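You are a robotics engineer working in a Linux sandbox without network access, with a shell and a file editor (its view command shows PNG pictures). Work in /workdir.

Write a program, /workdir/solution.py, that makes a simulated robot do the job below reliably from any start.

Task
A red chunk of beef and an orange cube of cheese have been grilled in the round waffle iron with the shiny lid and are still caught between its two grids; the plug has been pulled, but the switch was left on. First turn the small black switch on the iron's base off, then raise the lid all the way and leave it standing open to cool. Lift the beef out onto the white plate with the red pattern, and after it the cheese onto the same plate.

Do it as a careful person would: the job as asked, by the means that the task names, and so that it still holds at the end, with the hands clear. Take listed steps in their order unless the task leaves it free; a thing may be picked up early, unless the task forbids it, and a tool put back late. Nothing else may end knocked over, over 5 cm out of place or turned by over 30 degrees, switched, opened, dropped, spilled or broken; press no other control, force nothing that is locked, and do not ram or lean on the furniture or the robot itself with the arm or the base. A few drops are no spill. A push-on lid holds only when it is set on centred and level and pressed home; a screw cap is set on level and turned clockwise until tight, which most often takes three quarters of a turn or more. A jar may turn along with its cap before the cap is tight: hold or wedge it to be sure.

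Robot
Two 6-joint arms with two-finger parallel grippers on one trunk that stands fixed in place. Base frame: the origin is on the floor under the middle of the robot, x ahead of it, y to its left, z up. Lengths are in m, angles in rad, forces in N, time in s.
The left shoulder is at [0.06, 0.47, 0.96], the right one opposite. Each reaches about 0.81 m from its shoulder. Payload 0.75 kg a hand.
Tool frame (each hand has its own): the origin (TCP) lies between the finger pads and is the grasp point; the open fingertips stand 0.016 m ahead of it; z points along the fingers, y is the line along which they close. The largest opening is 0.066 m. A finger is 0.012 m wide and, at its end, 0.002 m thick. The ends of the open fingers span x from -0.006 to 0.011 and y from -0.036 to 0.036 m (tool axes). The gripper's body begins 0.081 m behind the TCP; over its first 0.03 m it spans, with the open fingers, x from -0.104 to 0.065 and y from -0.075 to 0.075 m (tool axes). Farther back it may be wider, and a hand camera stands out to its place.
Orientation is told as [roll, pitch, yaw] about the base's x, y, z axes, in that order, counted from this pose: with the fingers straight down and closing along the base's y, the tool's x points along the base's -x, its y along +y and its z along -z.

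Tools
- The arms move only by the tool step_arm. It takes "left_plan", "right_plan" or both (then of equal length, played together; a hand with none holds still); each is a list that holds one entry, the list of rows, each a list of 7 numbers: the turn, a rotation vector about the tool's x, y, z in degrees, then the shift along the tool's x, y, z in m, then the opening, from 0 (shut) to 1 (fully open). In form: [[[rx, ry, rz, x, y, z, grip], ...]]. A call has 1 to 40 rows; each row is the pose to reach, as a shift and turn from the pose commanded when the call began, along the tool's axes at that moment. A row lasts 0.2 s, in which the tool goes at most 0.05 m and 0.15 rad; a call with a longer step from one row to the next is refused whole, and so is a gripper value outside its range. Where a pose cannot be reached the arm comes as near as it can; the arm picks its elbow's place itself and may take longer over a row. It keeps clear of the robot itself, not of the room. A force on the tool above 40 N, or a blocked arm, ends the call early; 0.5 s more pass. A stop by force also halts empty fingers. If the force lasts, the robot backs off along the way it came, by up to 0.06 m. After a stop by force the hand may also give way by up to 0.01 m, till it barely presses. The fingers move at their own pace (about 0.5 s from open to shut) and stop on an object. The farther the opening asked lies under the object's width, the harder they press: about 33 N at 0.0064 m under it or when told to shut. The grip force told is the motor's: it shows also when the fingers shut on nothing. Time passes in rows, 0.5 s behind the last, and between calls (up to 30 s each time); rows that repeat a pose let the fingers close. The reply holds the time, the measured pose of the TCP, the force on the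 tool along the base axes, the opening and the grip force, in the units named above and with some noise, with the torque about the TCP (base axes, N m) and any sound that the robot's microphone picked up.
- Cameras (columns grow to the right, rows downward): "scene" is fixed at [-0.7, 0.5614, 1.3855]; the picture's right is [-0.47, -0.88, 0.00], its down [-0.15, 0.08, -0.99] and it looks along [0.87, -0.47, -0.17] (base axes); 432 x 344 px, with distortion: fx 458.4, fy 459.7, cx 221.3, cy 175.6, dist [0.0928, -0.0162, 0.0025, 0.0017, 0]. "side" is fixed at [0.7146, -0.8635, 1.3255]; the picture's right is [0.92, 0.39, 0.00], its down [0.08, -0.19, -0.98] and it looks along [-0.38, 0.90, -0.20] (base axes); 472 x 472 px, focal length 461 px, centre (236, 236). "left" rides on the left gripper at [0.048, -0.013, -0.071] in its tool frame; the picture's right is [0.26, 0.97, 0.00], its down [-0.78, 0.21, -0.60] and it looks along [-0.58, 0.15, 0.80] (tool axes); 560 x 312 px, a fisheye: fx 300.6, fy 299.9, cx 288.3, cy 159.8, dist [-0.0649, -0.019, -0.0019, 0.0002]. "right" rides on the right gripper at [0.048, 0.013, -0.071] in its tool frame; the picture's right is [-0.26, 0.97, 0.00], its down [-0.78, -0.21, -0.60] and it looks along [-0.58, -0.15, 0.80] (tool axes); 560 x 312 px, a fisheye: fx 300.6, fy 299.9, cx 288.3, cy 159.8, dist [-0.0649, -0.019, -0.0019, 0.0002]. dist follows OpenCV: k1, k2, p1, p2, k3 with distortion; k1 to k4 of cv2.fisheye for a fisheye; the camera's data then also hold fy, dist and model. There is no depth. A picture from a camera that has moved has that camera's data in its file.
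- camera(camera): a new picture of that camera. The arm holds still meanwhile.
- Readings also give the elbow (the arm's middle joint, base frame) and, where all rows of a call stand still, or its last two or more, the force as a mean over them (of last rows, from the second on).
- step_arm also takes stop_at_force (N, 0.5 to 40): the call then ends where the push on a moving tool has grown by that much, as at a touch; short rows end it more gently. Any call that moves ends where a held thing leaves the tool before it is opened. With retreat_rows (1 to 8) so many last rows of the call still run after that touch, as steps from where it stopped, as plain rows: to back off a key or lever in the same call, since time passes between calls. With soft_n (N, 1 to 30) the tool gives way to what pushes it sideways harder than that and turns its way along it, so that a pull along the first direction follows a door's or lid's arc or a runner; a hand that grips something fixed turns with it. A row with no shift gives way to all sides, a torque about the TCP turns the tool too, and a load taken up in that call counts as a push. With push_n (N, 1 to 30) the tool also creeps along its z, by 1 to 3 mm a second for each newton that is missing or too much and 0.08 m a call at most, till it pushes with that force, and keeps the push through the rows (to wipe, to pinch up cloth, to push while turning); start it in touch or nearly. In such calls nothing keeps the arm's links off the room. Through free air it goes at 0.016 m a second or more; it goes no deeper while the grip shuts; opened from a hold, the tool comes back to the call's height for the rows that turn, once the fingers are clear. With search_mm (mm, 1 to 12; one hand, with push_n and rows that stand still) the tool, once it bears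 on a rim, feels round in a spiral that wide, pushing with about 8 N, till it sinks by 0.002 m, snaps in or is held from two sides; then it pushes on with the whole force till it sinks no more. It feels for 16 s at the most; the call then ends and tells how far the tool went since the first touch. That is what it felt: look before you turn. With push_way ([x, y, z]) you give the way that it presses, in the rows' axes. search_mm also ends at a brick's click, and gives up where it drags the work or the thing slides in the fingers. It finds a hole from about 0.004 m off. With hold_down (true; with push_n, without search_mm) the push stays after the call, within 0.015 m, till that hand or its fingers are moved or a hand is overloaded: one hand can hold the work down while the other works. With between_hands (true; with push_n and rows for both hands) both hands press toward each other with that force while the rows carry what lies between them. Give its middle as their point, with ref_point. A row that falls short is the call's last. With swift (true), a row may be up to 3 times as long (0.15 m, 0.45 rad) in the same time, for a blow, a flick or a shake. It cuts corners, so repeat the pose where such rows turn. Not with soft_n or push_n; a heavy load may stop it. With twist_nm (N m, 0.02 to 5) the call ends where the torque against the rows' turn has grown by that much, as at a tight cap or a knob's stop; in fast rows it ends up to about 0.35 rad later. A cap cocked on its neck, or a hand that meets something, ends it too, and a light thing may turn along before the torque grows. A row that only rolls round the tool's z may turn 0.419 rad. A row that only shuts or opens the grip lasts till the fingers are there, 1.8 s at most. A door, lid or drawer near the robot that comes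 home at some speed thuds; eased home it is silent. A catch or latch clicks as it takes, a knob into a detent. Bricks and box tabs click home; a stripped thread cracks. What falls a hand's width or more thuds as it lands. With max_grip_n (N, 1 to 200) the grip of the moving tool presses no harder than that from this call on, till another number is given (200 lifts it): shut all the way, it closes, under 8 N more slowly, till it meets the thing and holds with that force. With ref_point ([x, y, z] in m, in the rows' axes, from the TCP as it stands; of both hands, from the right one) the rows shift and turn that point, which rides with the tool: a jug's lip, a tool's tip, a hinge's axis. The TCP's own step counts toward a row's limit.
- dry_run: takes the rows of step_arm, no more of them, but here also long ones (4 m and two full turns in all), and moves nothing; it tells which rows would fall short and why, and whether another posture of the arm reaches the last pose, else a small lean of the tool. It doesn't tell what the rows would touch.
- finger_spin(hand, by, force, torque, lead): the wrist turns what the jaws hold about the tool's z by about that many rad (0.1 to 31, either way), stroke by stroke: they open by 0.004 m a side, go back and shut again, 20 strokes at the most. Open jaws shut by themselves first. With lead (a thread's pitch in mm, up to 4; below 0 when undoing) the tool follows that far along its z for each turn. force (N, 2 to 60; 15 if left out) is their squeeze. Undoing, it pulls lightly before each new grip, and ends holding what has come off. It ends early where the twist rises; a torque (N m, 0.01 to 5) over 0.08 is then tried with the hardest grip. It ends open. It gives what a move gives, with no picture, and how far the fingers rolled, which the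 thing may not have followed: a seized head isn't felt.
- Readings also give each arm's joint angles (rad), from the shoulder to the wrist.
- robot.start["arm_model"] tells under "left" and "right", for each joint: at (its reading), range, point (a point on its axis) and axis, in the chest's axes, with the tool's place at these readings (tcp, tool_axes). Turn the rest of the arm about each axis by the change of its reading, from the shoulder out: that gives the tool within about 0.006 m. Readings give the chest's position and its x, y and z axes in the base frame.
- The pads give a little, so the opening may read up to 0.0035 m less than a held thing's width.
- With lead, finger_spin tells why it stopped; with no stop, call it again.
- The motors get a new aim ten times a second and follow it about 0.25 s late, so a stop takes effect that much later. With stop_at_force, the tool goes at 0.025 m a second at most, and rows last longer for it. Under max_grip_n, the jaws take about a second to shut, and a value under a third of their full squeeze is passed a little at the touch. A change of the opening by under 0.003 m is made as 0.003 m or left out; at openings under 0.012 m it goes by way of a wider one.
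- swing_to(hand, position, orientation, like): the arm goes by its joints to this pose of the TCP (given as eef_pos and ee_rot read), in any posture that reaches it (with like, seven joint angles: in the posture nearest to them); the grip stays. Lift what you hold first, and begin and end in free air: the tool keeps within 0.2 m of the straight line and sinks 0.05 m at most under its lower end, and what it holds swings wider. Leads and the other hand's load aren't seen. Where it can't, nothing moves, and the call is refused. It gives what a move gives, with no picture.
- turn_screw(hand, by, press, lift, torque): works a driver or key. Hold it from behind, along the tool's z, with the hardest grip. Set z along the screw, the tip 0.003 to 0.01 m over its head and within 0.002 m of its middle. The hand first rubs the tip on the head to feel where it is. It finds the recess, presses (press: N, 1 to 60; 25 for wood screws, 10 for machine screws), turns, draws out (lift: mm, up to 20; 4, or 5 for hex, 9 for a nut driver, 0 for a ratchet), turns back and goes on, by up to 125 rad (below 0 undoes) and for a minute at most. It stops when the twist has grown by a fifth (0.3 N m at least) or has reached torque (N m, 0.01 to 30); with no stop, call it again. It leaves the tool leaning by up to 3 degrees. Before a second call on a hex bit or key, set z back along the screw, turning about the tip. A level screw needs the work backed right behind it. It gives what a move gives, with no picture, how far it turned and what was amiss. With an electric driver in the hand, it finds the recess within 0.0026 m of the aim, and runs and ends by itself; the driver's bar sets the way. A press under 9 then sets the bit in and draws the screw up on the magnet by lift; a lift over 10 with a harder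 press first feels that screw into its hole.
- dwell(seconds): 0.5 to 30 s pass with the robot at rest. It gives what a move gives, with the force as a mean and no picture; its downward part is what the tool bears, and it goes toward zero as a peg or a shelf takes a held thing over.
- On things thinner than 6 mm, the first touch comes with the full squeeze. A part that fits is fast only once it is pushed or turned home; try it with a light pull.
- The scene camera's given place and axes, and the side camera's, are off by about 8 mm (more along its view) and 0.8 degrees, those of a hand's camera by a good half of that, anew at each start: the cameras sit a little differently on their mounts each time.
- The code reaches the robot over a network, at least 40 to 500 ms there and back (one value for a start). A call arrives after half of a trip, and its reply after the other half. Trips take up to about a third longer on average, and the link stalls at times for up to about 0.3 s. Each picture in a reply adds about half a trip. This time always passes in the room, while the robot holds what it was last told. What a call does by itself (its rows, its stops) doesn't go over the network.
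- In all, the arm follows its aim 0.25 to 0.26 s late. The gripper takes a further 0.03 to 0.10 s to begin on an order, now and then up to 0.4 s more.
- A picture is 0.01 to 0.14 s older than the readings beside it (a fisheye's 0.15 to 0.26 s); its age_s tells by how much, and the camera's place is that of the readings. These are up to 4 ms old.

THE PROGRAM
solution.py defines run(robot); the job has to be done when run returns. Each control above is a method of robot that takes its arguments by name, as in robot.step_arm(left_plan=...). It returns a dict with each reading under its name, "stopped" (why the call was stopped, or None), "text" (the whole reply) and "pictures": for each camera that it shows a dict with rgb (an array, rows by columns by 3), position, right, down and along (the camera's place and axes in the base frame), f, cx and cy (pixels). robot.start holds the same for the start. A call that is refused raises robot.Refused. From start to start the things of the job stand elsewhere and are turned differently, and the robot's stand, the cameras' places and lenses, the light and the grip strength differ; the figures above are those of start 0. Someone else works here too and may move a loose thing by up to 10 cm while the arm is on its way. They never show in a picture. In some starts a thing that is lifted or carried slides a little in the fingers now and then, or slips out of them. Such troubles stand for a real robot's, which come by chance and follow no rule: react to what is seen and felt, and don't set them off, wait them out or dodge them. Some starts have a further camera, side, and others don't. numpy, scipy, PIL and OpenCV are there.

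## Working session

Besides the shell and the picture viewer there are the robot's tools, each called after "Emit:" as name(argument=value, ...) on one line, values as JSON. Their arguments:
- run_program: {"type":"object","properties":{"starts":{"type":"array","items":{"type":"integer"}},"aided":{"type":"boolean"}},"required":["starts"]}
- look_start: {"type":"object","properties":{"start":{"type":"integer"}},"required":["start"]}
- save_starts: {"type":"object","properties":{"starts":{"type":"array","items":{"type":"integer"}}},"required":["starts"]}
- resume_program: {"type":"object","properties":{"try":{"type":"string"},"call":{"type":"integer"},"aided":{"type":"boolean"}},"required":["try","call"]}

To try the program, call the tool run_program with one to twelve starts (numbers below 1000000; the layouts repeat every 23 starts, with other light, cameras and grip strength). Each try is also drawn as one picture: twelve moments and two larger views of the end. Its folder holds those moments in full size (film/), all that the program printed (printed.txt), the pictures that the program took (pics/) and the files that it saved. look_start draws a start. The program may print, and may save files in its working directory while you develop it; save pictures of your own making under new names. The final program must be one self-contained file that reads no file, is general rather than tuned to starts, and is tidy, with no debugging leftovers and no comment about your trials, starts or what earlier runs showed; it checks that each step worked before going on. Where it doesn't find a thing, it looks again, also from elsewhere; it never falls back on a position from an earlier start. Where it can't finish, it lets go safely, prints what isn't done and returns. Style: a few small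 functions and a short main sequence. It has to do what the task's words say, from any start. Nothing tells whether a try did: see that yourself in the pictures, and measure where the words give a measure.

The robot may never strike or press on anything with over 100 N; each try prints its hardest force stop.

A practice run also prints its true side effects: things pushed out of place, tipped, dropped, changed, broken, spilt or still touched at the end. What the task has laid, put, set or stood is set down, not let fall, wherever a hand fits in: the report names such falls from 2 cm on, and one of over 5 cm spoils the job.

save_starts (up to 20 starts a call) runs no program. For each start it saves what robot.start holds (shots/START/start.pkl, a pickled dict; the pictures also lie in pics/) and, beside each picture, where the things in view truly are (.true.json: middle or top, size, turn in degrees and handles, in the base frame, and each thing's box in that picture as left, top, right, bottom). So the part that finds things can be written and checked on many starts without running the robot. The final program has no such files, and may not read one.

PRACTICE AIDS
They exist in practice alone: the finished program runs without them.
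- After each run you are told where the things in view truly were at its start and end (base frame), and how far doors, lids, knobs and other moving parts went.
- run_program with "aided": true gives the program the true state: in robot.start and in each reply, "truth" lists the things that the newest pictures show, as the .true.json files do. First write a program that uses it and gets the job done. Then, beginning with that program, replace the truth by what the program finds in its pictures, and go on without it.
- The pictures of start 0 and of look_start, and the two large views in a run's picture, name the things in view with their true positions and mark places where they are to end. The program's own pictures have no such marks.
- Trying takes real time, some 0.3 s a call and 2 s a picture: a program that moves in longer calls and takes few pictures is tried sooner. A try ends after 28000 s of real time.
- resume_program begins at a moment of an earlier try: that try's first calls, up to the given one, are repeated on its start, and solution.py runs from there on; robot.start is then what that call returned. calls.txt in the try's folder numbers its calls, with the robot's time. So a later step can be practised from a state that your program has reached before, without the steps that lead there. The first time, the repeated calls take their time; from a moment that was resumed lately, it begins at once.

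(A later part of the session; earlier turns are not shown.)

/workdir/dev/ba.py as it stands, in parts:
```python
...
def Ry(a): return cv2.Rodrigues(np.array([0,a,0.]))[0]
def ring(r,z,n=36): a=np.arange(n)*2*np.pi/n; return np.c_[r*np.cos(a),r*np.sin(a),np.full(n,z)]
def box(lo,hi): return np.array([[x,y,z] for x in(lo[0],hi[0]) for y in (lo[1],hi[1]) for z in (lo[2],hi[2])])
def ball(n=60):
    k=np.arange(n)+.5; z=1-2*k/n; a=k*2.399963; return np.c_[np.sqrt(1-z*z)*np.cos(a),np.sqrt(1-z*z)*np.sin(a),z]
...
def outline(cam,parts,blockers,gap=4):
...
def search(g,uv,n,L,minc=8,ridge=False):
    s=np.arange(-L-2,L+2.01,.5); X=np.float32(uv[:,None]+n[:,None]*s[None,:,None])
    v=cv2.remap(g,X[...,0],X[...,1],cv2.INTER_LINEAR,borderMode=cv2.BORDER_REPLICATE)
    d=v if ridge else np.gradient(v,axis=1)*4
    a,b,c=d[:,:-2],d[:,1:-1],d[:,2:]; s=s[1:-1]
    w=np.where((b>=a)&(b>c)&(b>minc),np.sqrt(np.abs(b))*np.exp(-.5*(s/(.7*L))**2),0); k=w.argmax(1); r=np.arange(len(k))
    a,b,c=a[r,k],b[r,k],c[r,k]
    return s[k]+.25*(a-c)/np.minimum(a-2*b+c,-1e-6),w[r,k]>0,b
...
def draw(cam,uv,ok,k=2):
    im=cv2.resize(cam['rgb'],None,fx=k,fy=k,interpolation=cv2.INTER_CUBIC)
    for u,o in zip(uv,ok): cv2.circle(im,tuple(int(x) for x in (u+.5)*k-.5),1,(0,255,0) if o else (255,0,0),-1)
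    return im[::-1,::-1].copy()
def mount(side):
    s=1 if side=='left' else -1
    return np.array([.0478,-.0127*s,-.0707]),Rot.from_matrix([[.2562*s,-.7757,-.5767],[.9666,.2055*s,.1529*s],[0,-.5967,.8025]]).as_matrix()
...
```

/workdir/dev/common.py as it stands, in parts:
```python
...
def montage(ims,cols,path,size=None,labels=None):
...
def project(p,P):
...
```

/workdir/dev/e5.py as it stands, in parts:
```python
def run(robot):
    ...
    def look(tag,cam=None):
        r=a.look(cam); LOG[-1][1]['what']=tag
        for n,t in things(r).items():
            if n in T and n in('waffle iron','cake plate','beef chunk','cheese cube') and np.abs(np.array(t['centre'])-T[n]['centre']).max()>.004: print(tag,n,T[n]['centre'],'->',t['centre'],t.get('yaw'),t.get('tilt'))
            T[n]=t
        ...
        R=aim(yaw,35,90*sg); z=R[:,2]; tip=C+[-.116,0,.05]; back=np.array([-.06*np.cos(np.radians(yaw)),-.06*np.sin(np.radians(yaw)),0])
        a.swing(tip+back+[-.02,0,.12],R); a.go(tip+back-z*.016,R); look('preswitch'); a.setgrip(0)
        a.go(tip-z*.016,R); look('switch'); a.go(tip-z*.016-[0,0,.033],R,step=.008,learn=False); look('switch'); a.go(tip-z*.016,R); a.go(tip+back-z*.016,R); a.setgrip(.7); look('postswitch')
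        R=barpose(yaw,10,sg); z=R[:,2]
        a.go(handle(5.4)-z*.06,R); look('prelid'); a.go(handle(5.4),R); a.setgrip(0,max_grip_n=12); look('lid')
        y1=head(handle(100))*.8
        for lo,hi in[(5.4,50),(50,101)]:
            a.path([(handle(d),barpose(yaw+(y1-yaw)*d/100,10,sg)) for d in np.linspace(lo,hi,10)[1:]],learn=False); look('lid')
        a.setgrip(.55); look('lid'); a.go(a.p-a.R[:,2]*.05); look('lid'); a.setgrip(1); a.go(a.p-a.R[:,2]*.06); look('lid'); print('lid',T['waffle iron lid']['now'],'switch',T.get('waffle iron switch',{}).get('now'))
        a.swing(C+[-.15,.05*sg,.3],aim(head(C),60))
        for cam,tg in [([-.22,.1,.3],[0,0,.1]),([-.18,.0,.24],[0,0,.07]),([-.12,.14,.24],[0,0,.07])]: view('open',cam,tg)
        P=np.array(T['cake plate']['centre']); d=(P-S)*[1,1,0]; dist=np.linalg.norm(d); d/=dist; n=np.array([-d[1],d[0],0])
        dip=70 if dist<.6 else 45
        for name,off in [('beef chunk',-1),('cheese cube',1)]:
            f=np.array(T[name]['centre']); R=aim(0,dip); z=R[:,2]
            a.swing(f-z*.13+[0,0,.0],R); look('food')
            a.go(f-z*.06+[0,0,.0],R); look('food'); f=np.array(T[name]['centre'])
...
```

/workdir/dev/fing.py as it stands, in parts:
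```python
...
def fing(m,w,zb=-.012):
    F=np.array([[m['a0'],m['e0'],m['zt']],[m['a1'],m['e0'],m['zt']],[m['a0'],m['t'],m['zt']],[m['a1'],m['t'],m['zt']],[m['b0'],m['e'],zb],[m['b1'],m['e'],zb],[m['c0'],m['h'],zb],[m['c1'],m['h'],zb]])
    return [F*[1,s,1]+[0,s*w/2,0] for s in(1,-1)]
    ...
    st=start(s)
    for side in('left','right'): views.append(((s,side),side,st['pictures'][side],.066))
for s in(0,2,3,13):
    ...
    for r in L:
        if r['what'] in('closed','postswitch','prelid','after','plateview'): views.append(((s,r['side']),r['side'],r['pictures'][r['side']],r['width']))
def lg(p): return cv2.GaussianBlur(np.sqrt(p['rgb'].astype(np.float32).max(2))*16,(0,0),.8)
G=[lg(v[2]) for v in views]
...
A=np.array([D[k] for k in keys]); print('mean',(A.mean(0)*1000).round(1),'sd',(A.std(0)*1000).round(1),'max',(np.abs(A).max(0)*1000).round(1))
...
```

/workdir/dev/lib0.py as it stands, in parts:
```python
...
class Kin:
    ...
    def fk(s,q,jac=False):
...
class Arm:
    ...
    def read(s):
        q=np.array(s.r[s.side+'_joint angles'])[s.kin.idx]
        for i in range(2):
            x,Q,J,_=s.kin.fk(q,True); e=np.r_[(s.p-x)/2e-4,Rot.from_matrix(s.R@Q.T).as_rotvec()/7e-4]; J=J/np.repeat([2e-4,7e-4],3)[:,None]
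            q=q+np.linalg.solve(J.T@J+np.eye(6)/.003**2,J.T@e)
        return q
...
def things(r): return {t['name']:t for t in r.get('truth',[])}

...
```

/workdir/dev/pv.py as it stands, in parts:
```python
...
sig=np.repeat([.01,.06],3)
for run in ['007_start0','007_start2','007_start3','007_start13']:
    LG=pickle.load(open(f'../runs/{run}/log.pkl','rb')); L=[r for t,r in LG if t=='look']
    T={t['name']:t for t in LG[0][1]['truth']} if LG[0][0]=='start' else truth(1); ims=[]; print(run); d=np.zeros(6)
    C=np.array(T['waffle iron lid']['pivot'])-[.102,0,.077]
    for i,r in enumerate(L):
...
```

View /workdir/dev/m1.png

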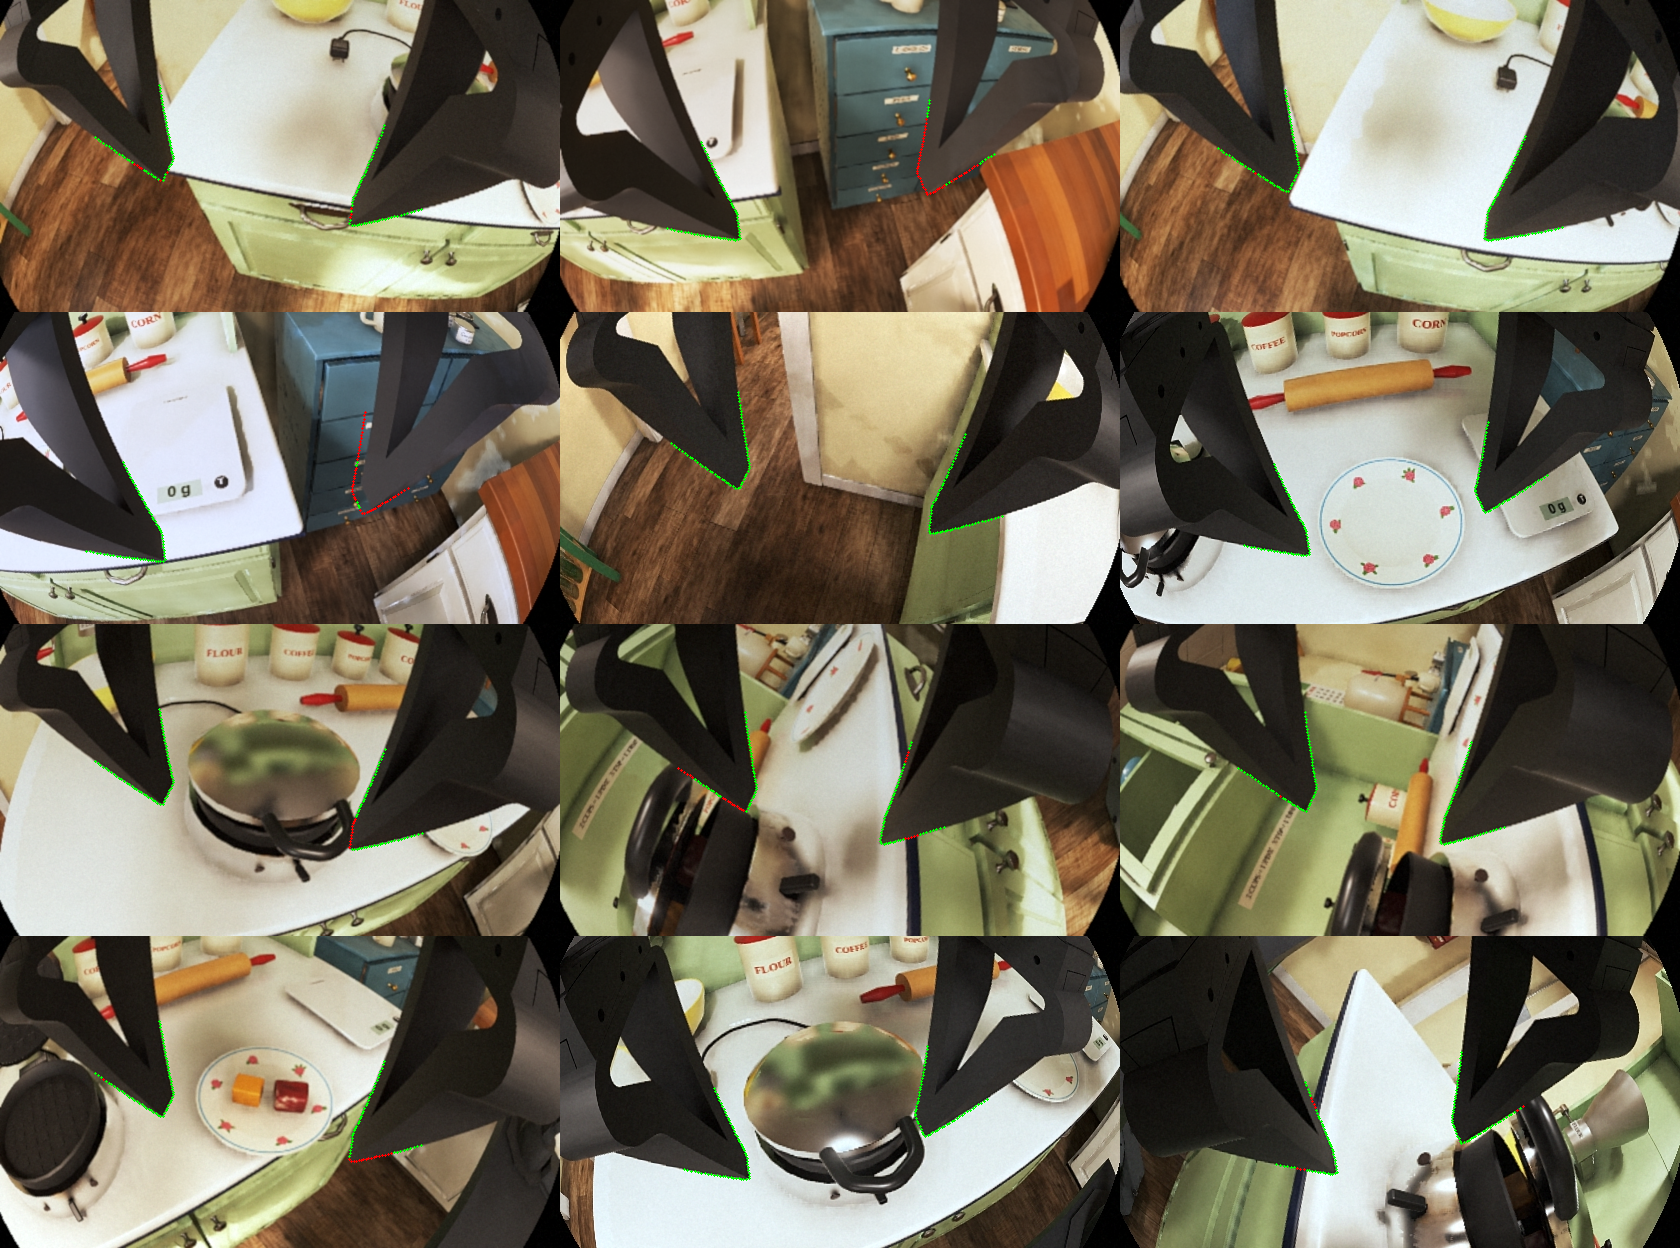

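```bash
cd /workdir/dev
cat > kb.py <<'E'
from ba import *
import sys
exec(open('lib0.py').read())
np.set_printoptions(linewidth=220,suppress=True)
def Rz(a): return cv2.Rodrigues(np.array([0,0,a*1.]))[0]
S0=dict(r1=.0979,z1=.0447,r2=.091,z2=.0725,r3=.0939,z3=.0803,d1=.0154,d2=.0228,hx0=-.0886,hy0=.0352,hx1=-.118,hy1=.031,hx2=-.130,hy2=.019,hx3=-.135,hz=.0832,hr=.0064,
  s0=.006,s1=.0236,sw=.004,st=.0025,lx=-.0962,ly=.0398,lz=.0256,lr=.0055,gr=.087,gz=.077,gx=0.,pr=.083,pz=.021,bx=.1,by=.03,bz=.0835)
B=ball(50)
def iron2(m,lid,sw):
    L=lambda P:(P-H)@Ry(np.radians(lid)).T+H
    h=np.array([[m['hx0'],m['hy0']],[m['hx1'],m['hy1']],[m['hx2'],m['hy2']],[m['hx3'],0]]); h=np.r_[h,h[2::-1]*[1,-1]]; h=np.c_[h,np.full(len(h),m['hz'])]
    P=[ring(m['r1'],m['z1']),np.vstack([ring(m['r2'],m['z1']),ring(m['r2'],m['z2'])]),
       L(np.vstack([ring(m['r3']*k,m['z3']+d) for k,d in[(1,0),(.8,m['d1']),(.5,m['d2'])]])) if lid<45 else L(ring(m['gr'],m['gz'])+[m['gx'],0,0]),
       box([-m['s1'],-m['sw'],-m['st']],[-m['s0'],m['sw'],m['st']])@Ry(np.radians(sw)).T+SW,
       box([m['bx']-.01,-m['by'],.04],[m['bx'],m['by'],m['bz']])]
    P+=[L(np.r_[a+B*m['hr'],b+B*m['hr']]) for a,b in zip(h,h[1:])]
    P+=[B[::2]*[.002,m['lr'],m['lr']]+[m['lx'],s*m['ly'],m['lz']] for s in(1,-1)]
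    return P
def tips(w):
    F=np.array([[-.0018,-.0003,.017],[.008,-.0003,.017],[-.0018,.0013,.017],[.008,.0013,.017],[-.0116,.0023,-.011],[.016,.0023,-.011],[-.008,.0129,-.011],[.0138,.0129,-.011]])
    return [F*[1,s,1]+[0,s*w/2,0] for s in(1,-1)]
def blockers(w):
    F=np.array([[-.003,-.001,.018],[.009,-.001,.018],[-.028,.004,-.055],[.029,.004,-.055],[-.028,.03,-.055],[.029,.03,-.055]])
    return [F*[1,s,1]+[0,s*w/2,0] for s in(1,-1)]
def grav(kin,q):
    x,R,J,P=kin.fk(q,True); A=J[3:].T
    pts=[(P[1]+P[2])/2,(P[2]+P[4])/2,P[4]*.5+x*.5]; ms=[.8,.7,.9]; last=[1,3,5]
    return np.array([sum(m*np.cross(p-P[i],[0,0,-9.81])@A[i] for p,m,l in zip(pts,ms,last) if l>=i) for i in range(6)])
def tone(p,kind):
    f=p['rgb'].astype(np.float32)
    if kind=='plate':
        b=cv2.GaussianBlur((f[...,2]-f[...,0])/(f.sum(2)/3+60)*200,(0,0),.8); return b-cv2.GaussianBlur(b,(0,0),4)
    return cv2.GaussianBlur(np.sqrt(f.mean(2))*16,(0,0),.7)
def at(g,X): X=np.float32(X); return cv2.remap(g,X[...,0],X[...,1],cv2.INTER_LINEAR,borderMode=cv2.BORDER_REPLICATE)
class V: pass
def load(run):
    LG=pickle.load(open(f'../runs/{run}/log.pkl','rb')); st=LG[0][1]; T=things(st); out=[]; C=np.array(T['waffle iron lid']['pivot'])-H; c0=np.array(T['waffle iron']['centre'])
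    for i,r in enumerate([r for t,r in LG if t=='look']):
        T.update(things(r)); v=V(); v.i=i; v.what=r['what']; v.side=r['side']; v.p=r['pictures'][v.side]; v.q=r['q']; v.w=r['width']; v.way=r['way']; v.kin=Kin(st,v.side); v.g=grav(v.kin,v.q); v.run=run
        v.lid=T['waffle iron lid']['now']; v.sw=T['waffle iron switch']['now']/1-25; v.yaw=np.radians(T['waffle iron']['yaw']+90); v.C=C+np.array(T['waffle iron']['centre'])-c0; v.P=np.array(T['cake plate']['centre'])*[1,1,0]+[0,0,.9]
        v.kinds={'closed':['tips','iron'],'open':['tips','iron'],'food':['iron'],'plate':['plate'],'place':['plate'],'after':['plate'],'plateview':['tips','plate'],'prelid':['iron'],'postswitch':['iron']}.get(v.what,[])
        if v.what=='lid' and v.w>.06: v.kinds=['iron']
        v.G={k:tone(v.p,k) for k in v.kinds}
        if v.kinds: out.append(v)
    return out
def geom(v,kind,m,dq,mt):
    x,R=v.kin.fk(v.q+dq); c,M=mount(v.side); Rc=R@cv2.Rodrigues(np.array(mt[3:]))[0]@M
    cam=dict(v.p,position=x+R@(c+mt[:3]),right=Rc[:,0],down=Rc[:,1],along=Rc[:,2])
    if kind=='tips': return cam,[f@R.T+x for f in tips(v.w)],[]
    bl=[f@R.T+x for f in blockers(v.w)]
    if v.what in('plate','place'): bl.append(box([-.024,-.024,-.024],[.024,.024,.024])@R.T+x)
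    if kind=='plate': return cam,[ring(m['pr'],m['pz'],72)+v.P],bl
    return cam,[p@Rz(v.yaw).T+v.C for p in iron2(m,v.lid,v.sw)],bl
def corr(v,kind,m,dq,mt,Ls,shift):
    cam,parts,bl=geom(v,kind,m,dq,mt); I,J,T,K,uv,n=outline(cam,parts,bl); G=v.G[kind]
    if kind=='tips': keep=~((I%8>3)&(J%8>3)); I,J,T,uv,n=I[keep],J[keep],T[keep],uv[keep],n[keep]
    sh=np.zeros(2)
    if len(I)<10: return None
    if shift:
        g=cv2.GaussianBlur(G,(0,0),2); S=np.mgrid[-shift:shift+1:2,-shift:shift+1:2].reshape(2,-1).T
        sc=(np.clip(at(g,uv+S[:,None]),-3,6) if kind=='plate' else np.clip(at(g,uv+n*3+S[:,None])-at(g,uv-n*3+S[:,None]),-20,50)).mean(1); sh=S[sc.argmax()]
    s,ok,b=search(G,uv+sh,n,Ls,minc=4 if kind=='plate' else 16,ridge=kind=='plate')
    return I[ok],J[ok],T[ok],(uv+sh+n*s[:,None])[ok],n[ok],draw(cam,uv,ok&(np.abs(s)<1.5),1),(ok&(np.abs(s)<1.5)).mean()
def res(v,kind,m,dq,mt,c):
    cam,parts,bl=geom(v,kind,m,dq,mt); W=np.vstack(parts); I,J,T,uv,n=c[:5]
    return ((project(cam,W[I]+(W[J]-W[I])*T[:,None])-uv)*n).sum(1)
if __name__=='__main__':
    runs=['007_start0','007_start2','007_start3','007_start13']; views=[v for r in runs for v in load(r)]; m=dict(S0); mk=list(m); n0=len(mk)
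    # params: shape | per run: offsets6, sag3, mount6 | per view slack6
    sig=np.r_[np.full(n0,.004),np.tile(np.r_[np.full(6,.03),.004,.006,.02,np.repeat([.0035,.005],3)],len(runs)),np.tile([.003,.003,.004,.008,.008,.008],len(views))]
    x0=np.r_[[m[k] for k in mk],np.zeros(len(sig)-n0)]; x=x0.copy()
    def idx(k,v): a=n0+15*runs.index(v.run); b=n0+15*len(runs)+6*k; return np.r_[:n0,a:a+15,b:b+6]
    def unpack(v,y): dq=y[n0:n0+6]+y[-6:]; dq[[1,2,4]]+=y[n0+6:n0+9]*v.g[[1,2,4]]; return dict(zip(mk,y)),dq,y[n0+9:n0+15]
    for it,(Ls,shift,sel) in enumerate([(6,34,0),(6,20,0),(4,8,0),(6,20,1),(5,10,1),(4,0,1),(3,0,1),(3,0,1)]):
        obs=[(k,v,kind) for k,v in enumerate(views) for kind in v.kinds if sel or v.what in('closed','plateview')]
        cs=[corr(v,kind,*unpack(v,x[idx(k,v)]),Ls,shift) for k,v,kind in obs]
        for rep in range(2):
            Hh=np.diag(1/sig**2); gg=Hh@(x-x0); allr=[]
            for (k,v,kind),c in zip(obs,cs):
                if c is None or len(c[0])<10: continue
                ii=idx(k,v); y=x[ii]; f=lambda y:res(v,kind,*unpack(v,y),c); r=f(y)
                Jm=np.array([(f(y+e*1e-6)-r)/1e-6 if (j>=n0 or it>3 and kind!='tips') else 0*r for j,e in enumerate(np.eye(len(y)))]).T; w=1/(1+(r/(Ls/4 if rep or not shift else 30))**2)/2
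                Hh[np.ix_(ii,ii)]+=Jm.T@(Jm*w[:,None]); gg[ii]+=Jm.T@(w*r); allr+=list(r)
            x-=np.linalg.solve(Hh,gg)
        print(Ls,np.median(np.abs(allr)),flush=True)
    print({k:round(float(v),4) for k,v in zip(mk,x)})
    for j,r in enumerate(runs):
        print(r,(x[n0+15*j:n0+15*j+15]*1000).round(1))
        for (k,v,kind),c in zip(obs,cs):
            if v.run==r and kind!='tips' and c: 
                y=x[idx(k,v)]; print('  ',v.i,v.what,'%.2f'%c[6],len(c[0]),(y[-6:]*1000).round(),v.way.round(),'tcp slack',(v.kin.fk(v.q,True)[2][:3]@y[-6:]*1000).round(1))
        montage([c[5] for (k,v,kind),c in zip(obs,cs) if v.run==r and kind!='tips' and c][4:],4,f'kb_{r}.png')
    pickle.dump(x,open('kb.pkl','wb'))
E
time python kb.py > kb.txt; head -60 kb.txt; grep start kb.txt
```

```text
6 0.46397857400073994
6 0.32653375264544693
4 0.3091698475273396
6 0.43939778523720957
5 0.374004807994347
4 0.2836469592389239
3 0.24870997477766088
3 0.24434247417987753
{'r1': 0.097, 'z1': 0.0446, 'r2': 0.0907, 'z2': 0.071, 'r3': 0.0931, 'z3': 0.0799, 'd1': 0.0152, 'd2': 0.0225, 'hx0': -0.0921, 'hy0': 0.0342, 'hx1': -0.1182, 'hy1': 0.0295, 'hx2': -0.1263, 'hy2': 0.0211, 'hx3': -0.1358, 'hz': 0.0828, 'hr': 0.0064, 's0': 0.0007, 's1': 0.0228, 'sw': 0.0038, 'st': 0.0024, 'lx': -0.0956, 'ly': 0.0399, 'lz': 0.0254, 'lr': 0.0055, 'gr': 0.0852, 'gz': 0.0715, 'gx': 0.0007, 'pr': 0.0855, 'pz': 0.0176, 'bx': 0.1035, 'by': 0.0287, 'bz': 0.0762}
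007_start0 [ 16.4 -29.8 -19.9 -38.1  -7.1 -11.2   4.3   6.7  -4.4   0.6  -5.6   1.3  -6.2  -0.8   4.3]
   0 closed 0.82 126 [ 1.  3.  1.  3. -6.  1.] [ 1.  1. -1.  1. -1. -1.] tcp slack [ 1.3 -1.3 -1.1]
   1 closed 0.77 130 [ 1.  0. -1.  2. -4.  2.] [ 1.  1. -1. -1.  1.  1.] tcp slack [ 0.5 -0.9  0.1]
   2 closed 0.61 109 [ 1. -1. -0.  2.  3. -4.] [-1. -1.  1. -1. -1. -1.] tcp slack [-1.1 -0.5  0.4]
   3 closed 0.81 149 [-2. -3. -3.  3. -2.  2.] [-1.  1. -1.  1.  1. -1.] tcp slack [0.8 0.2 2.2]
   4 closed 0.85 127 [ 1.  1.  0.  2. -4. -1.] [ 1.  1. -1. -1.  1.  1.] tcp slack [ 0.3 -1.3 -0.9]
   5 closed 0.78 145 [ 2.  1.  1.  2. -1. -1.] [ 1.  1.  1. -1.  1.  1.] tcp slack [-0.4 -0.9 -1. ]
   6 closed 0.82 125 [ 0.  2.  0.  3. -4.  2.] [-1. -1.  1.  1. -1. -1.] tcp slack [ 0.8 -1.1 -0.5]
   10 postswitch 0.51 103 [-1.  7. 10.  6. -4. -4.] [ 1. -1.  1.  1.  1.  1.] tcp slack [-2.6  1.7 -6.8]
   11 prelid 0.21 29 [  3.  -6. -10. -17.  17.   0.] [ 1.  1.  1. -1.  1.  1.] tcp slack [ 2.  -2.8 10.1]
   17 lid 0.69 143 [-1. -5. -1. -4.  6. -3.] [ 1. -1.  1. -1. -1.  1.] tcp slack [-1.1  1.3  2.5]
   18 open 0.79 202 [-0.  1.  1.  3. -3.  1.] [-1.  1.  1.  1.  1. -1.] tcp slack [ 0.6 -0.5 -0.6]
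   19 open 0.74 173 [ 1. -1. -1.  0. -3.  2.] [ 1.  1. -1. -1. -1.  1.] tcp slack [ 0.4 -0.8  1.1]
   20 open 0.79 165 [-2. -4. -4.  2. -0. -2.] [-1.  1. -1.  1.  1. -1.] tcp slack [0.2 0.5 3.3]
   21 food 0.80 215 [ 1.  1.  1. -0.  1. -1.] [ 1. -1.  1. -1. -1.  1.] tcp slack [-0.4 -0.3 -0.9]
   22 food 0.85 177 [ 0. -1. -1.  0.  3. -1.] [-1.  1. -1. -1. -1.  1.] tcp slack [-0.2  0.3  0.8]
   26 plate 1.00 43 [-1. -0. -1. -3. -1. -1.] [ 1. -1.  1.  1. -1. -1.] tcp slack [0.7 0.3 0.6]
   27 plate 1.00 73 [-3. -3. -1. -5. -1.  0.] [-1.  1. -1.  1. -1. -1.] tcp slack [1.9 1.3 2.5]
   28 place 0.08 17 [ 4.  7. 10.  7. 11.  2.] [ 0.  1.  1. -1. -1.  1.] tcp slack [ -5.1   1.  -10.2]
   30 after 1.00 87 [-2. -1. -1. -5. -1. -1.] [ 1. -1.  1. -0.  1. -1.] tcp slack [1.5 0.9 1.5]
   31 food 0.80 184 [ 1.  0.  2. -0.  4.  1.] [-1. -1.  1. -1.  1.  1.] tcp slack [-0.8  0.5 -1.3]
   32 food 0.83 146 [ 1. -0. -0.  1.  3.  2.] [-1.  1. -1. -1. -1.  1.] tcp slack [-0.5  0.1 -0.2]
   36 plate 1.00 47 [-1. -0. -1. -4. -3. -1.] [ 1.  1. -1.  1. -1. -1.] tcp slack [1.3 0.5 1.1]
   37 plate 1.00 73 [-3. -3. -2. -4. -2.  0.] [ 1.  1. -1.  1. -1. -1.] tcp slack [2.3 1.2 3.3]
   38 place 0.35 20 [1. 6. 6. 6. 4. 3.] [ 0.  1.  1.  1. -1. -1.] tcp slack [-2.6  0.3 -6.6]
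   40 after 1.00 86 [-2. -2. -2. -4. -1. -1.] [-1. -1.  1. -1.  1.  1.] tcp slack [1.4 0.8 2. ]
   41 plateview 1.00 93 [ 0.  1.  0.  2. -6. -0.] [ 1.  1. -1.  1.  1.  1.] tcp slack [ 0.7 -1.3 -0.5]
   42 plateview 1.00 112 [-0.  1. -1. -1. -7.  0.] [ 1.  1.  1. -1. -1. -1.] tcp slack [ 1.3 -0.9  0. ]
007_start2 [  8.8  -6.9   1.1 -20.7  -1.  -39.5   0.5  -0.6  17.8  -0.5   1.4  -8.7   4.3  -5.3  -1.2]
   0 closed 0.85 132 [ -3.   0.   1. -11.   1.   7.] [ 1.  1. -1.  1. -1.  1.] tcp slack [ 2.  -2.5 -0.7]
   1 closed 0.81 120 [-1. -0. -0. -3.  2. -4.] [ 1.  1. -1. -1.  1.  1.] tcp slack [ 0.5 -0.8  0.1]
   2 closed 0.61 130 [-0. -2. -3.  0. -4.  6.] [ 1. -1.  1. -1. -1. -1.] tcp slack [0.6 1.1 1.9]
   3 closed 0.86 170 [ 1.  2.  0. -1. -4.  5.] [-1. -1.  1.  1.  1. -1.] tcp slack [ 0.8  0.3 -0.9]
   4 closed 0.96 158 [ 0.  2.  2.  4. -3.  2.] [ 1.  1. -1. -1.  1. -1.] tcp slack [ 0.4  1.  -1.1]
   5 closed 0.81 154 [-2.  4.  1.  6.  1. 12.] [ 1. -1.  1. -1. -1. -1.] tcp slack [ 0.4  0.4 -2.9]
   6 closed 0.86 134 [ 0.  2.  1. -4. -5. -5.] [-1.  1. -1.  1.  1.  1.] tcp slack [ 1.4  0.3 -0.8]
   10 postswitch 0.73 138 [-2. -0. -1.  5.  0. -1.] [ 1. -1.  1.  1.  1.  1.] tcp slack [ 0.3 -0.6 -0.3]
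   11 prelid 0.80 94 [-1.  1.  2.  4.  1. -2.] [ 1.  1.  1. -1.  1.  1.] tcp slack [ 0.5 -1.4 -1.3]
   17 lid 0.72 99 [ 0.  2.  1.  1. -0.  1.] [ 1. -1.  1. -1.  1.  1.] tcp slack [ 0.3  0.5 -1.7]
   18 open 0.89 191 [  1.  -1.  -3.  -3. -10.  -8.] [-1.  1.  1.  1.  1.  1.] tcp slack [1.9 1.1 2. ]
   19 open 0.89 198 [ 0.  0.  0.  3. -1. -2.] [ 1.  1. -1. -1. -1.  1.] tcp slack [-0.3  0.6 -0.2]
   20 open 0.87 162 [-0.  1.  1. -0. -3.  3.] [-1. -1.  1.  1.  1. -1.] tcp slack [ 0.6  0.1 -0.5]
   21 food 0.81 142 [ 1.  2.  2.  1.  1. -7.] [ 1.  1. -1. -1. -1.  1.] tcp slack [-0.7  0.2 -1.8]
   22 food 0.85 139 [ 1. -1. -1.  2.  0.  0.] [-1.  1.  1. -1. -1.  1.] tcp slack [-0.3  0.5  1. ]
   26 plate 1.00 32 [ 2.  2.  1.  5. -6. -2.] [-1. -1.  1.  1. -1. -1.] tcp slack [ 1.3  1.  -0.4]
   27 plate 1.00 43 [-1. -3. -0. -2. 12. -0.] [ 1.  1. -1. -1. -1.  1.] tcp slack [-2.3 -0.1  0.2]
   28 place 1.00 58 [-0. -2. -3. -3.  2. -1.] [ 0.  1.  1.  1. -1. -1.] tcp slack [ 0.5 -0.6  1.5]
   30 after 1.00 72 [ 0.  2.  3. -2. -3. -1.] [-1. -1. -1. -1.  1.  1.] tcp slack [ 0.1 -0.2 -1.4]
   31 food 0.84 177 [ 0.  2.  2. -0. -4.  0.] [ 1.  1. -1. -1.  1.  1.] tcp slack [ 0.5  0.7 -1.4]
   32 food 0.88 159 [ 1. -3. -3.  3.  5. -4.] [-1.  1.  1.  1. -1.  0.] tcp slack [-1.1  0.5  2.2]
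   36 plate 1.00 46 [ 2.  0. -1.  6. -6. -3.] [-1. -1.  1.  1. -1. -1.] tcp slack [1.3 1.5 0.6]
007_start0 [ 16.4 -29.8 -19.9 -38.1  -7.1 -11.2   4.3   6.7  -4.4   0.6  -5.6   1.3  -6.2  -0.8   4.3]
007_start2 [  8.8  -6.9   1.1 -20.7  -1.  -39.5   0.5  -0.6  17.8  -0.5   1.4  -8.7   4.3  -5.3  -1.2]
007_start3 [ 12.4  -1.8   0.  -32.8  -0.5 -37.6   0.4  -0.1  11.5  -3.4   0.6  -3.7  -1.7  -4.1   4.5]
007_start13 [-11.3 -30.3   7.8  25.3 -20.1  23.4   2.7   2.1  -0.4  -1.1  -3.1  -3.6  -0.1   4.4  -3.5]
real	2m47.782s
user	3m2.099s
sys	0m1.147s
```

```bash
cd /workdir/dev; tail -62 kb.txt | cut -c1-150 | awk 'NR>5'
```

```text
   42 plateview 1.00 107 [-1. -7. -5. -5. 12. -0.] [ 1.  1.  1.  1. -1. -1.] tcp slack [-2.3 -0.7  2.5]
007_start3 [ 12.4  -1.8   0.  -32.8  -0.5 -37.6   0.4  -0.1  11.5  -3.4   0.6  -3.7  -1.7  -4.1   4.5]
   0 closed 0.83 136 [-2.  1. -0. -5. -0.  6.] [ 1. -1.  1.  1. -1.  1.] tcp slack [ 1.3  0.8 -0.1]
   1 closed 0.83 130 [ 0. -1. -1. -1.  0. -3.] [ 1.  1. -1. -1.  1.  1.] tcp slack [-0.   0.1  0.6]
   2 closed 0.65 139 [ 1. -2. -3.  0. -2.  4.] [ 1. -1.  1. -1. -1. -1.] tcp slack [ 0.1 -1.1  1.7]
   3 closed 0.84 163 [-1.  1. -1. -1. -0.  8.] [-1. -1.  1.  1.  1. -1.] tcp slack [0.5 0.2 0.2]
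   4 closed 0.91 161 [-0.  1.  0.  3.  1.  4.] [ 1.  1. -1. -1.  1. -1.] tcp slack [-0.3 -0.4 -0.2]
   5 closed 0.91 178 [-1.  2. -0.  3.  3.  7.] [ 1. -1.  1. -1. -1. -1.] tcp slack [ 0.1  0.2 -1.5]
   6 closed 0.82 128 [ 0.  0. -1. -1. -3. -1.] [-1.  1. -1.  1.  1.  1.] tcp slack [ 0.5 -0.4  0.2]
   10 postswitch 0.71 125 [-3.  1. -1.  2.  1.  3.] [ 1. -1.  1.  1.  1.  1.] tcp slack [ 0.9  0.7 -0.1]
   11 prelid 0.86 80 [-1.  1.  3.  2.  2.  1.] [ 1.  1.  1. -1.  1.  1.] tcp slack [ 0.7  1.4 -1. ]
   17 lid 0.68 87 [ 2.  0.  1.  2. -3.  0.] [ 1. -1.  1.  1.  1. -1.] tcp slack [-0.6 -1.2 -0.3]
   18 open 0.90 202 [  1.  -2.  -3.  -3.  -5. -10.] [-1.  1.  1.  1.  1.  1.] tcp slack [ 0.8 -0.5  2. ]
   19 open 0.93 210 [ 2. -2. -1. -2.  4. -4.] [ 1.  1. -1. -1. -1.  1.] tcp slack [-0.7  0.5  1.2]
   20 open 0.81 159 [ 0.  0. -1. -0. -2. -0.] [-1. -1.  1.  1.  1. -1.] tcp slack [ 0.5 -0.3  0.2]
   21 food 0.81 221 [ 1.  0.  2.  2.  5. -8.] [ 1.  1.  1. -1. -1.  1.] tcp slack [-0.7  1.1 -0.9]
   22 food 0.79 159 [ 5. -3.  1.  2.  4. -3.] [-1.  1.  1. -1. -1.  1.] tcp slack [-1.9 -0.3  0.6]
   26 plate 1.00 33 [-1.  1.  1. -3.  1. -1.] [ 1.  1. -1.  1. -1. -1.] tcp slack [ 1.   0.7 -0.6]
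   27 plate 1.00 59 [-1. -4. -0. -1.  5.  1.] [-1.  1. -1.  1. -1. -1.] tcp slack [0.2 0.8 2.1]
   28 place 0.51 37 [-0.  1.  0. -1. -2. -0.] [-1.  1.  1.  1. -1. -1.] tcp slack [ 0.4 -0.1 -0.4]
   30 after 1.00 90 [-1.  1.  0. -1. -4.  1.] [ 1. -1.  1.  1.  1. -1.] tcp slack [ 0.9 -0.3 -0.1]
   31 food 0.85 206 [ 2.  2.  0.  4. -8. -9.] [ 1. -1.  1. -1.  1.  1.] tcp slack [-0.8 -2.2 -1. ]
   32 food 0.82 153 [ 4. -4. -1.  2.  2. -3.] [-1.  1.  1. -1. -1.  1.] tcp slack [-1.3 -1.   1.4]
   36 plate 1.00 34 [-2.  0.  1. -4.  1. -0.] [ 1.  1. -1.  1. -1. -1.] tcp slack [ 1.2  1.2 -0.7]
   37 plate 1.00 49 [-2. -3. -1. -0.  3.  2.] [ 1.  1. -1.  1. -1. -1.] tcp slack [1.1 1.  1.4]
   38 place 0.20 21 [ 1.  5.  7.  4. 11.  3.] [ 1.  1.  1.  1. -1. -1.] tcp slack [-2.8  2.1 -7.9]
   40 after 1.00 79 [-1.  1. -0. -2. -4. -1.] [-1. -1.  1. -1.  1.  1.] tcp slack [ 0.8 -0.1  0.1]
   41 plateview 1.00 94 [ -1.   3.   1.  -3. -12.   1.] [ 1.  1. -1.  1.  1.  1.] tcp slack [ 2.2 -2.2 -1.5]
   42 plateview 1.00 109 [-0. -2. -2. -2.  1.  1.] [-0.  1.  1. -1. -1. -1.] tcp slack [0.4 0.5 1.4]
007_start13 [-11.3 -30.3   7.8  25.3 -20.1  23.4   2.7   2.1  -0.4  -1.1  -3.1  -3.6  -0.1   4.4  -3.5]
   0 closed 0.79 124 [ 0.  1.  1. -1.  2. -2.] [-1.  1. -1.  1. -1. -1.] tcp slack [-0.2  0.  -0.5]
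   1 closed 0.82 123 [1. 1. 1. 5. 1. 1.] [ 1.  1. -1. -1. -1.  1.] tcp slack [-0.7  1.2 -0.5]
   2 closed 0.63 125 [ 1. -2. -1.  3.  3. -2.] [-1. -1.  1. -1. -1. -1.] tcp slack [-0.8  0.9  0.8]
   3 closed 0.83 161 [-1. -0. -0. -3.  1. -2.] [-1.  1. -1.  1.  1. -1.] tcp slack [-0.4 -1.1 -0.1]
   4 closed 0.92 137 [ 4. -0. -1. 10.  1.  4.] [ 1. -1.  1. -1.  1.  1.] tcp slack [-1.5  2.3 -0.9]
   5 closed 0.83 129 [ 5. -1. -2. 11. -2.  0.] [ 1.  1.  1. -1.  1.  1.] tcp slack [-1.7  2.5 -1.1]
   6 closed 0.81 126 [-0.  0.  0. -0.  1. -1.] [-1. -1. -1.  1. -1. -1.] tcp slack [-0.2 -0.2 -0.1]
   10 postswitch 0.56 140 [ 0. -1. -1.  1.  1. -2.] [ 1. -1.  1.  1.  1. -1.] tcp slack [0.2 0.  0.6]
   11 prelid 0.72 109 [ 2. -0. -0. -7. -1. -0.] [ 1.  1.  1. -1.  1.  1.] tcp slack [-0.2  1.4  0.5]
   17 lid 0.73 103 [ 0. -0. -0.  2.  1.  2.] [ 1. -1.  1. -1. -1.  1.] tcp slack [-0.1  0.  -0. ]
   18 open 0.78 185 [-1. -0.  0. -1.  3. -4.] [-1.  1.  1.  1.  1. -1.] tcp slack [-0.5 -0.3 -0.2]
   19 open 0.77 183 [ 1.  0.  0.  2.  1. -3.] [ 1.  1.  1. -1. -1.  1.] tcp slack [-0.5  0.8 -0.2]
   20 open 0.88 177 [-2. -2. -1. -3.  3. -6.] [-1.  1. -1.  1.  1. -1.] tcp slack [-0.6 -1.1  1. ]
   21 food 0.72 121 [ 1.  0.  1.  4. -1. -1.] [ 1. -1.  1. -1. -1.  1.] tcp slack [-0.   1.2 -0.1]
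   22 food 0.21 96 [ 3. -0. -2. -3. -8. -9.] [-1.  1.  1. -1. -1.  0.] tcp slack [1.6 1.3 1.2]
   26 plate 1.00 34 [-1.  1.  1. -5. -1.  0.] [-1. -1.  1.  1. -1. -1.] tcp slack [-0.5 -1.4 -0.5]
   27 plate 1.00 44 [-1.  2.  1. -4. -3.  0.] [ 1.  1. -1. -1. -1.  1.] tcp slack [-0.3 -1.2 -0.9]
   28 place 0.97 61 [-1.  1.  1. -3. -0. -0.] [ 0.  1.  1.  1. -1. -1.] tcp slack [-0.7 -0.9 -0.6]
   30 after 1.00 82 [-1. -0.  0. -4.  2. -0.] [-1. -1. -1. -1.  1.  1.] tcp slack [-0.9 -1.  -0.3]
   31 food 0.47 180 [ 2. -1. -0.  2.  1. -1.] [ 1. -1. -1. -1.  1.  1.] tcp slack [-0.8  1.1  0.6]
   32 food 0.47 147 [-5. -4. -4. 10. -5. 17.] [-1.  1.  1.  1. -1.  1.] tcp slack [ 1.6 -0.3  3.3]
   36 plate 1.00 51 [-1.  1.  1. -3. -1.  1.] [-1. -1.  1.  1. -1. -1.] tcp slack [-0.3 -1.  -0.7]
   37 plate 1.00 61 [-2.  1.  1. -2.  0.  1.] [-1.  1. -1. -1. -1. -1.] tcp slack [-0.7 -0.9 -0.8]
   38 place 1.00 73 [-2.  1.  1. -2.  1.  0.] [-1.  1.  1.  1. -1. -0.] tcp slack [-1.  -1.  -0.9]
   40 after 1.00 93 [-1.  0.  1. -2.  1.  1.] [ 1. -1. -1. -1.  1. -0.] tcp slack [-0.7 -0.8 -0.5]
   41 plateview 1.00 91 [-1.  2.  2. -3.  1.  2.] [-1. -1.  1.  1.  1. -1.] tcp slack [-0.4 -0.6 -1.1]
   42 plateview 1.00 108 [-1.  3.  1. -2. -3.  3.] [ 1.  1.  1.  1. -1. -1.] tcp slack [ 0.2 -1.  -1.3]
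```

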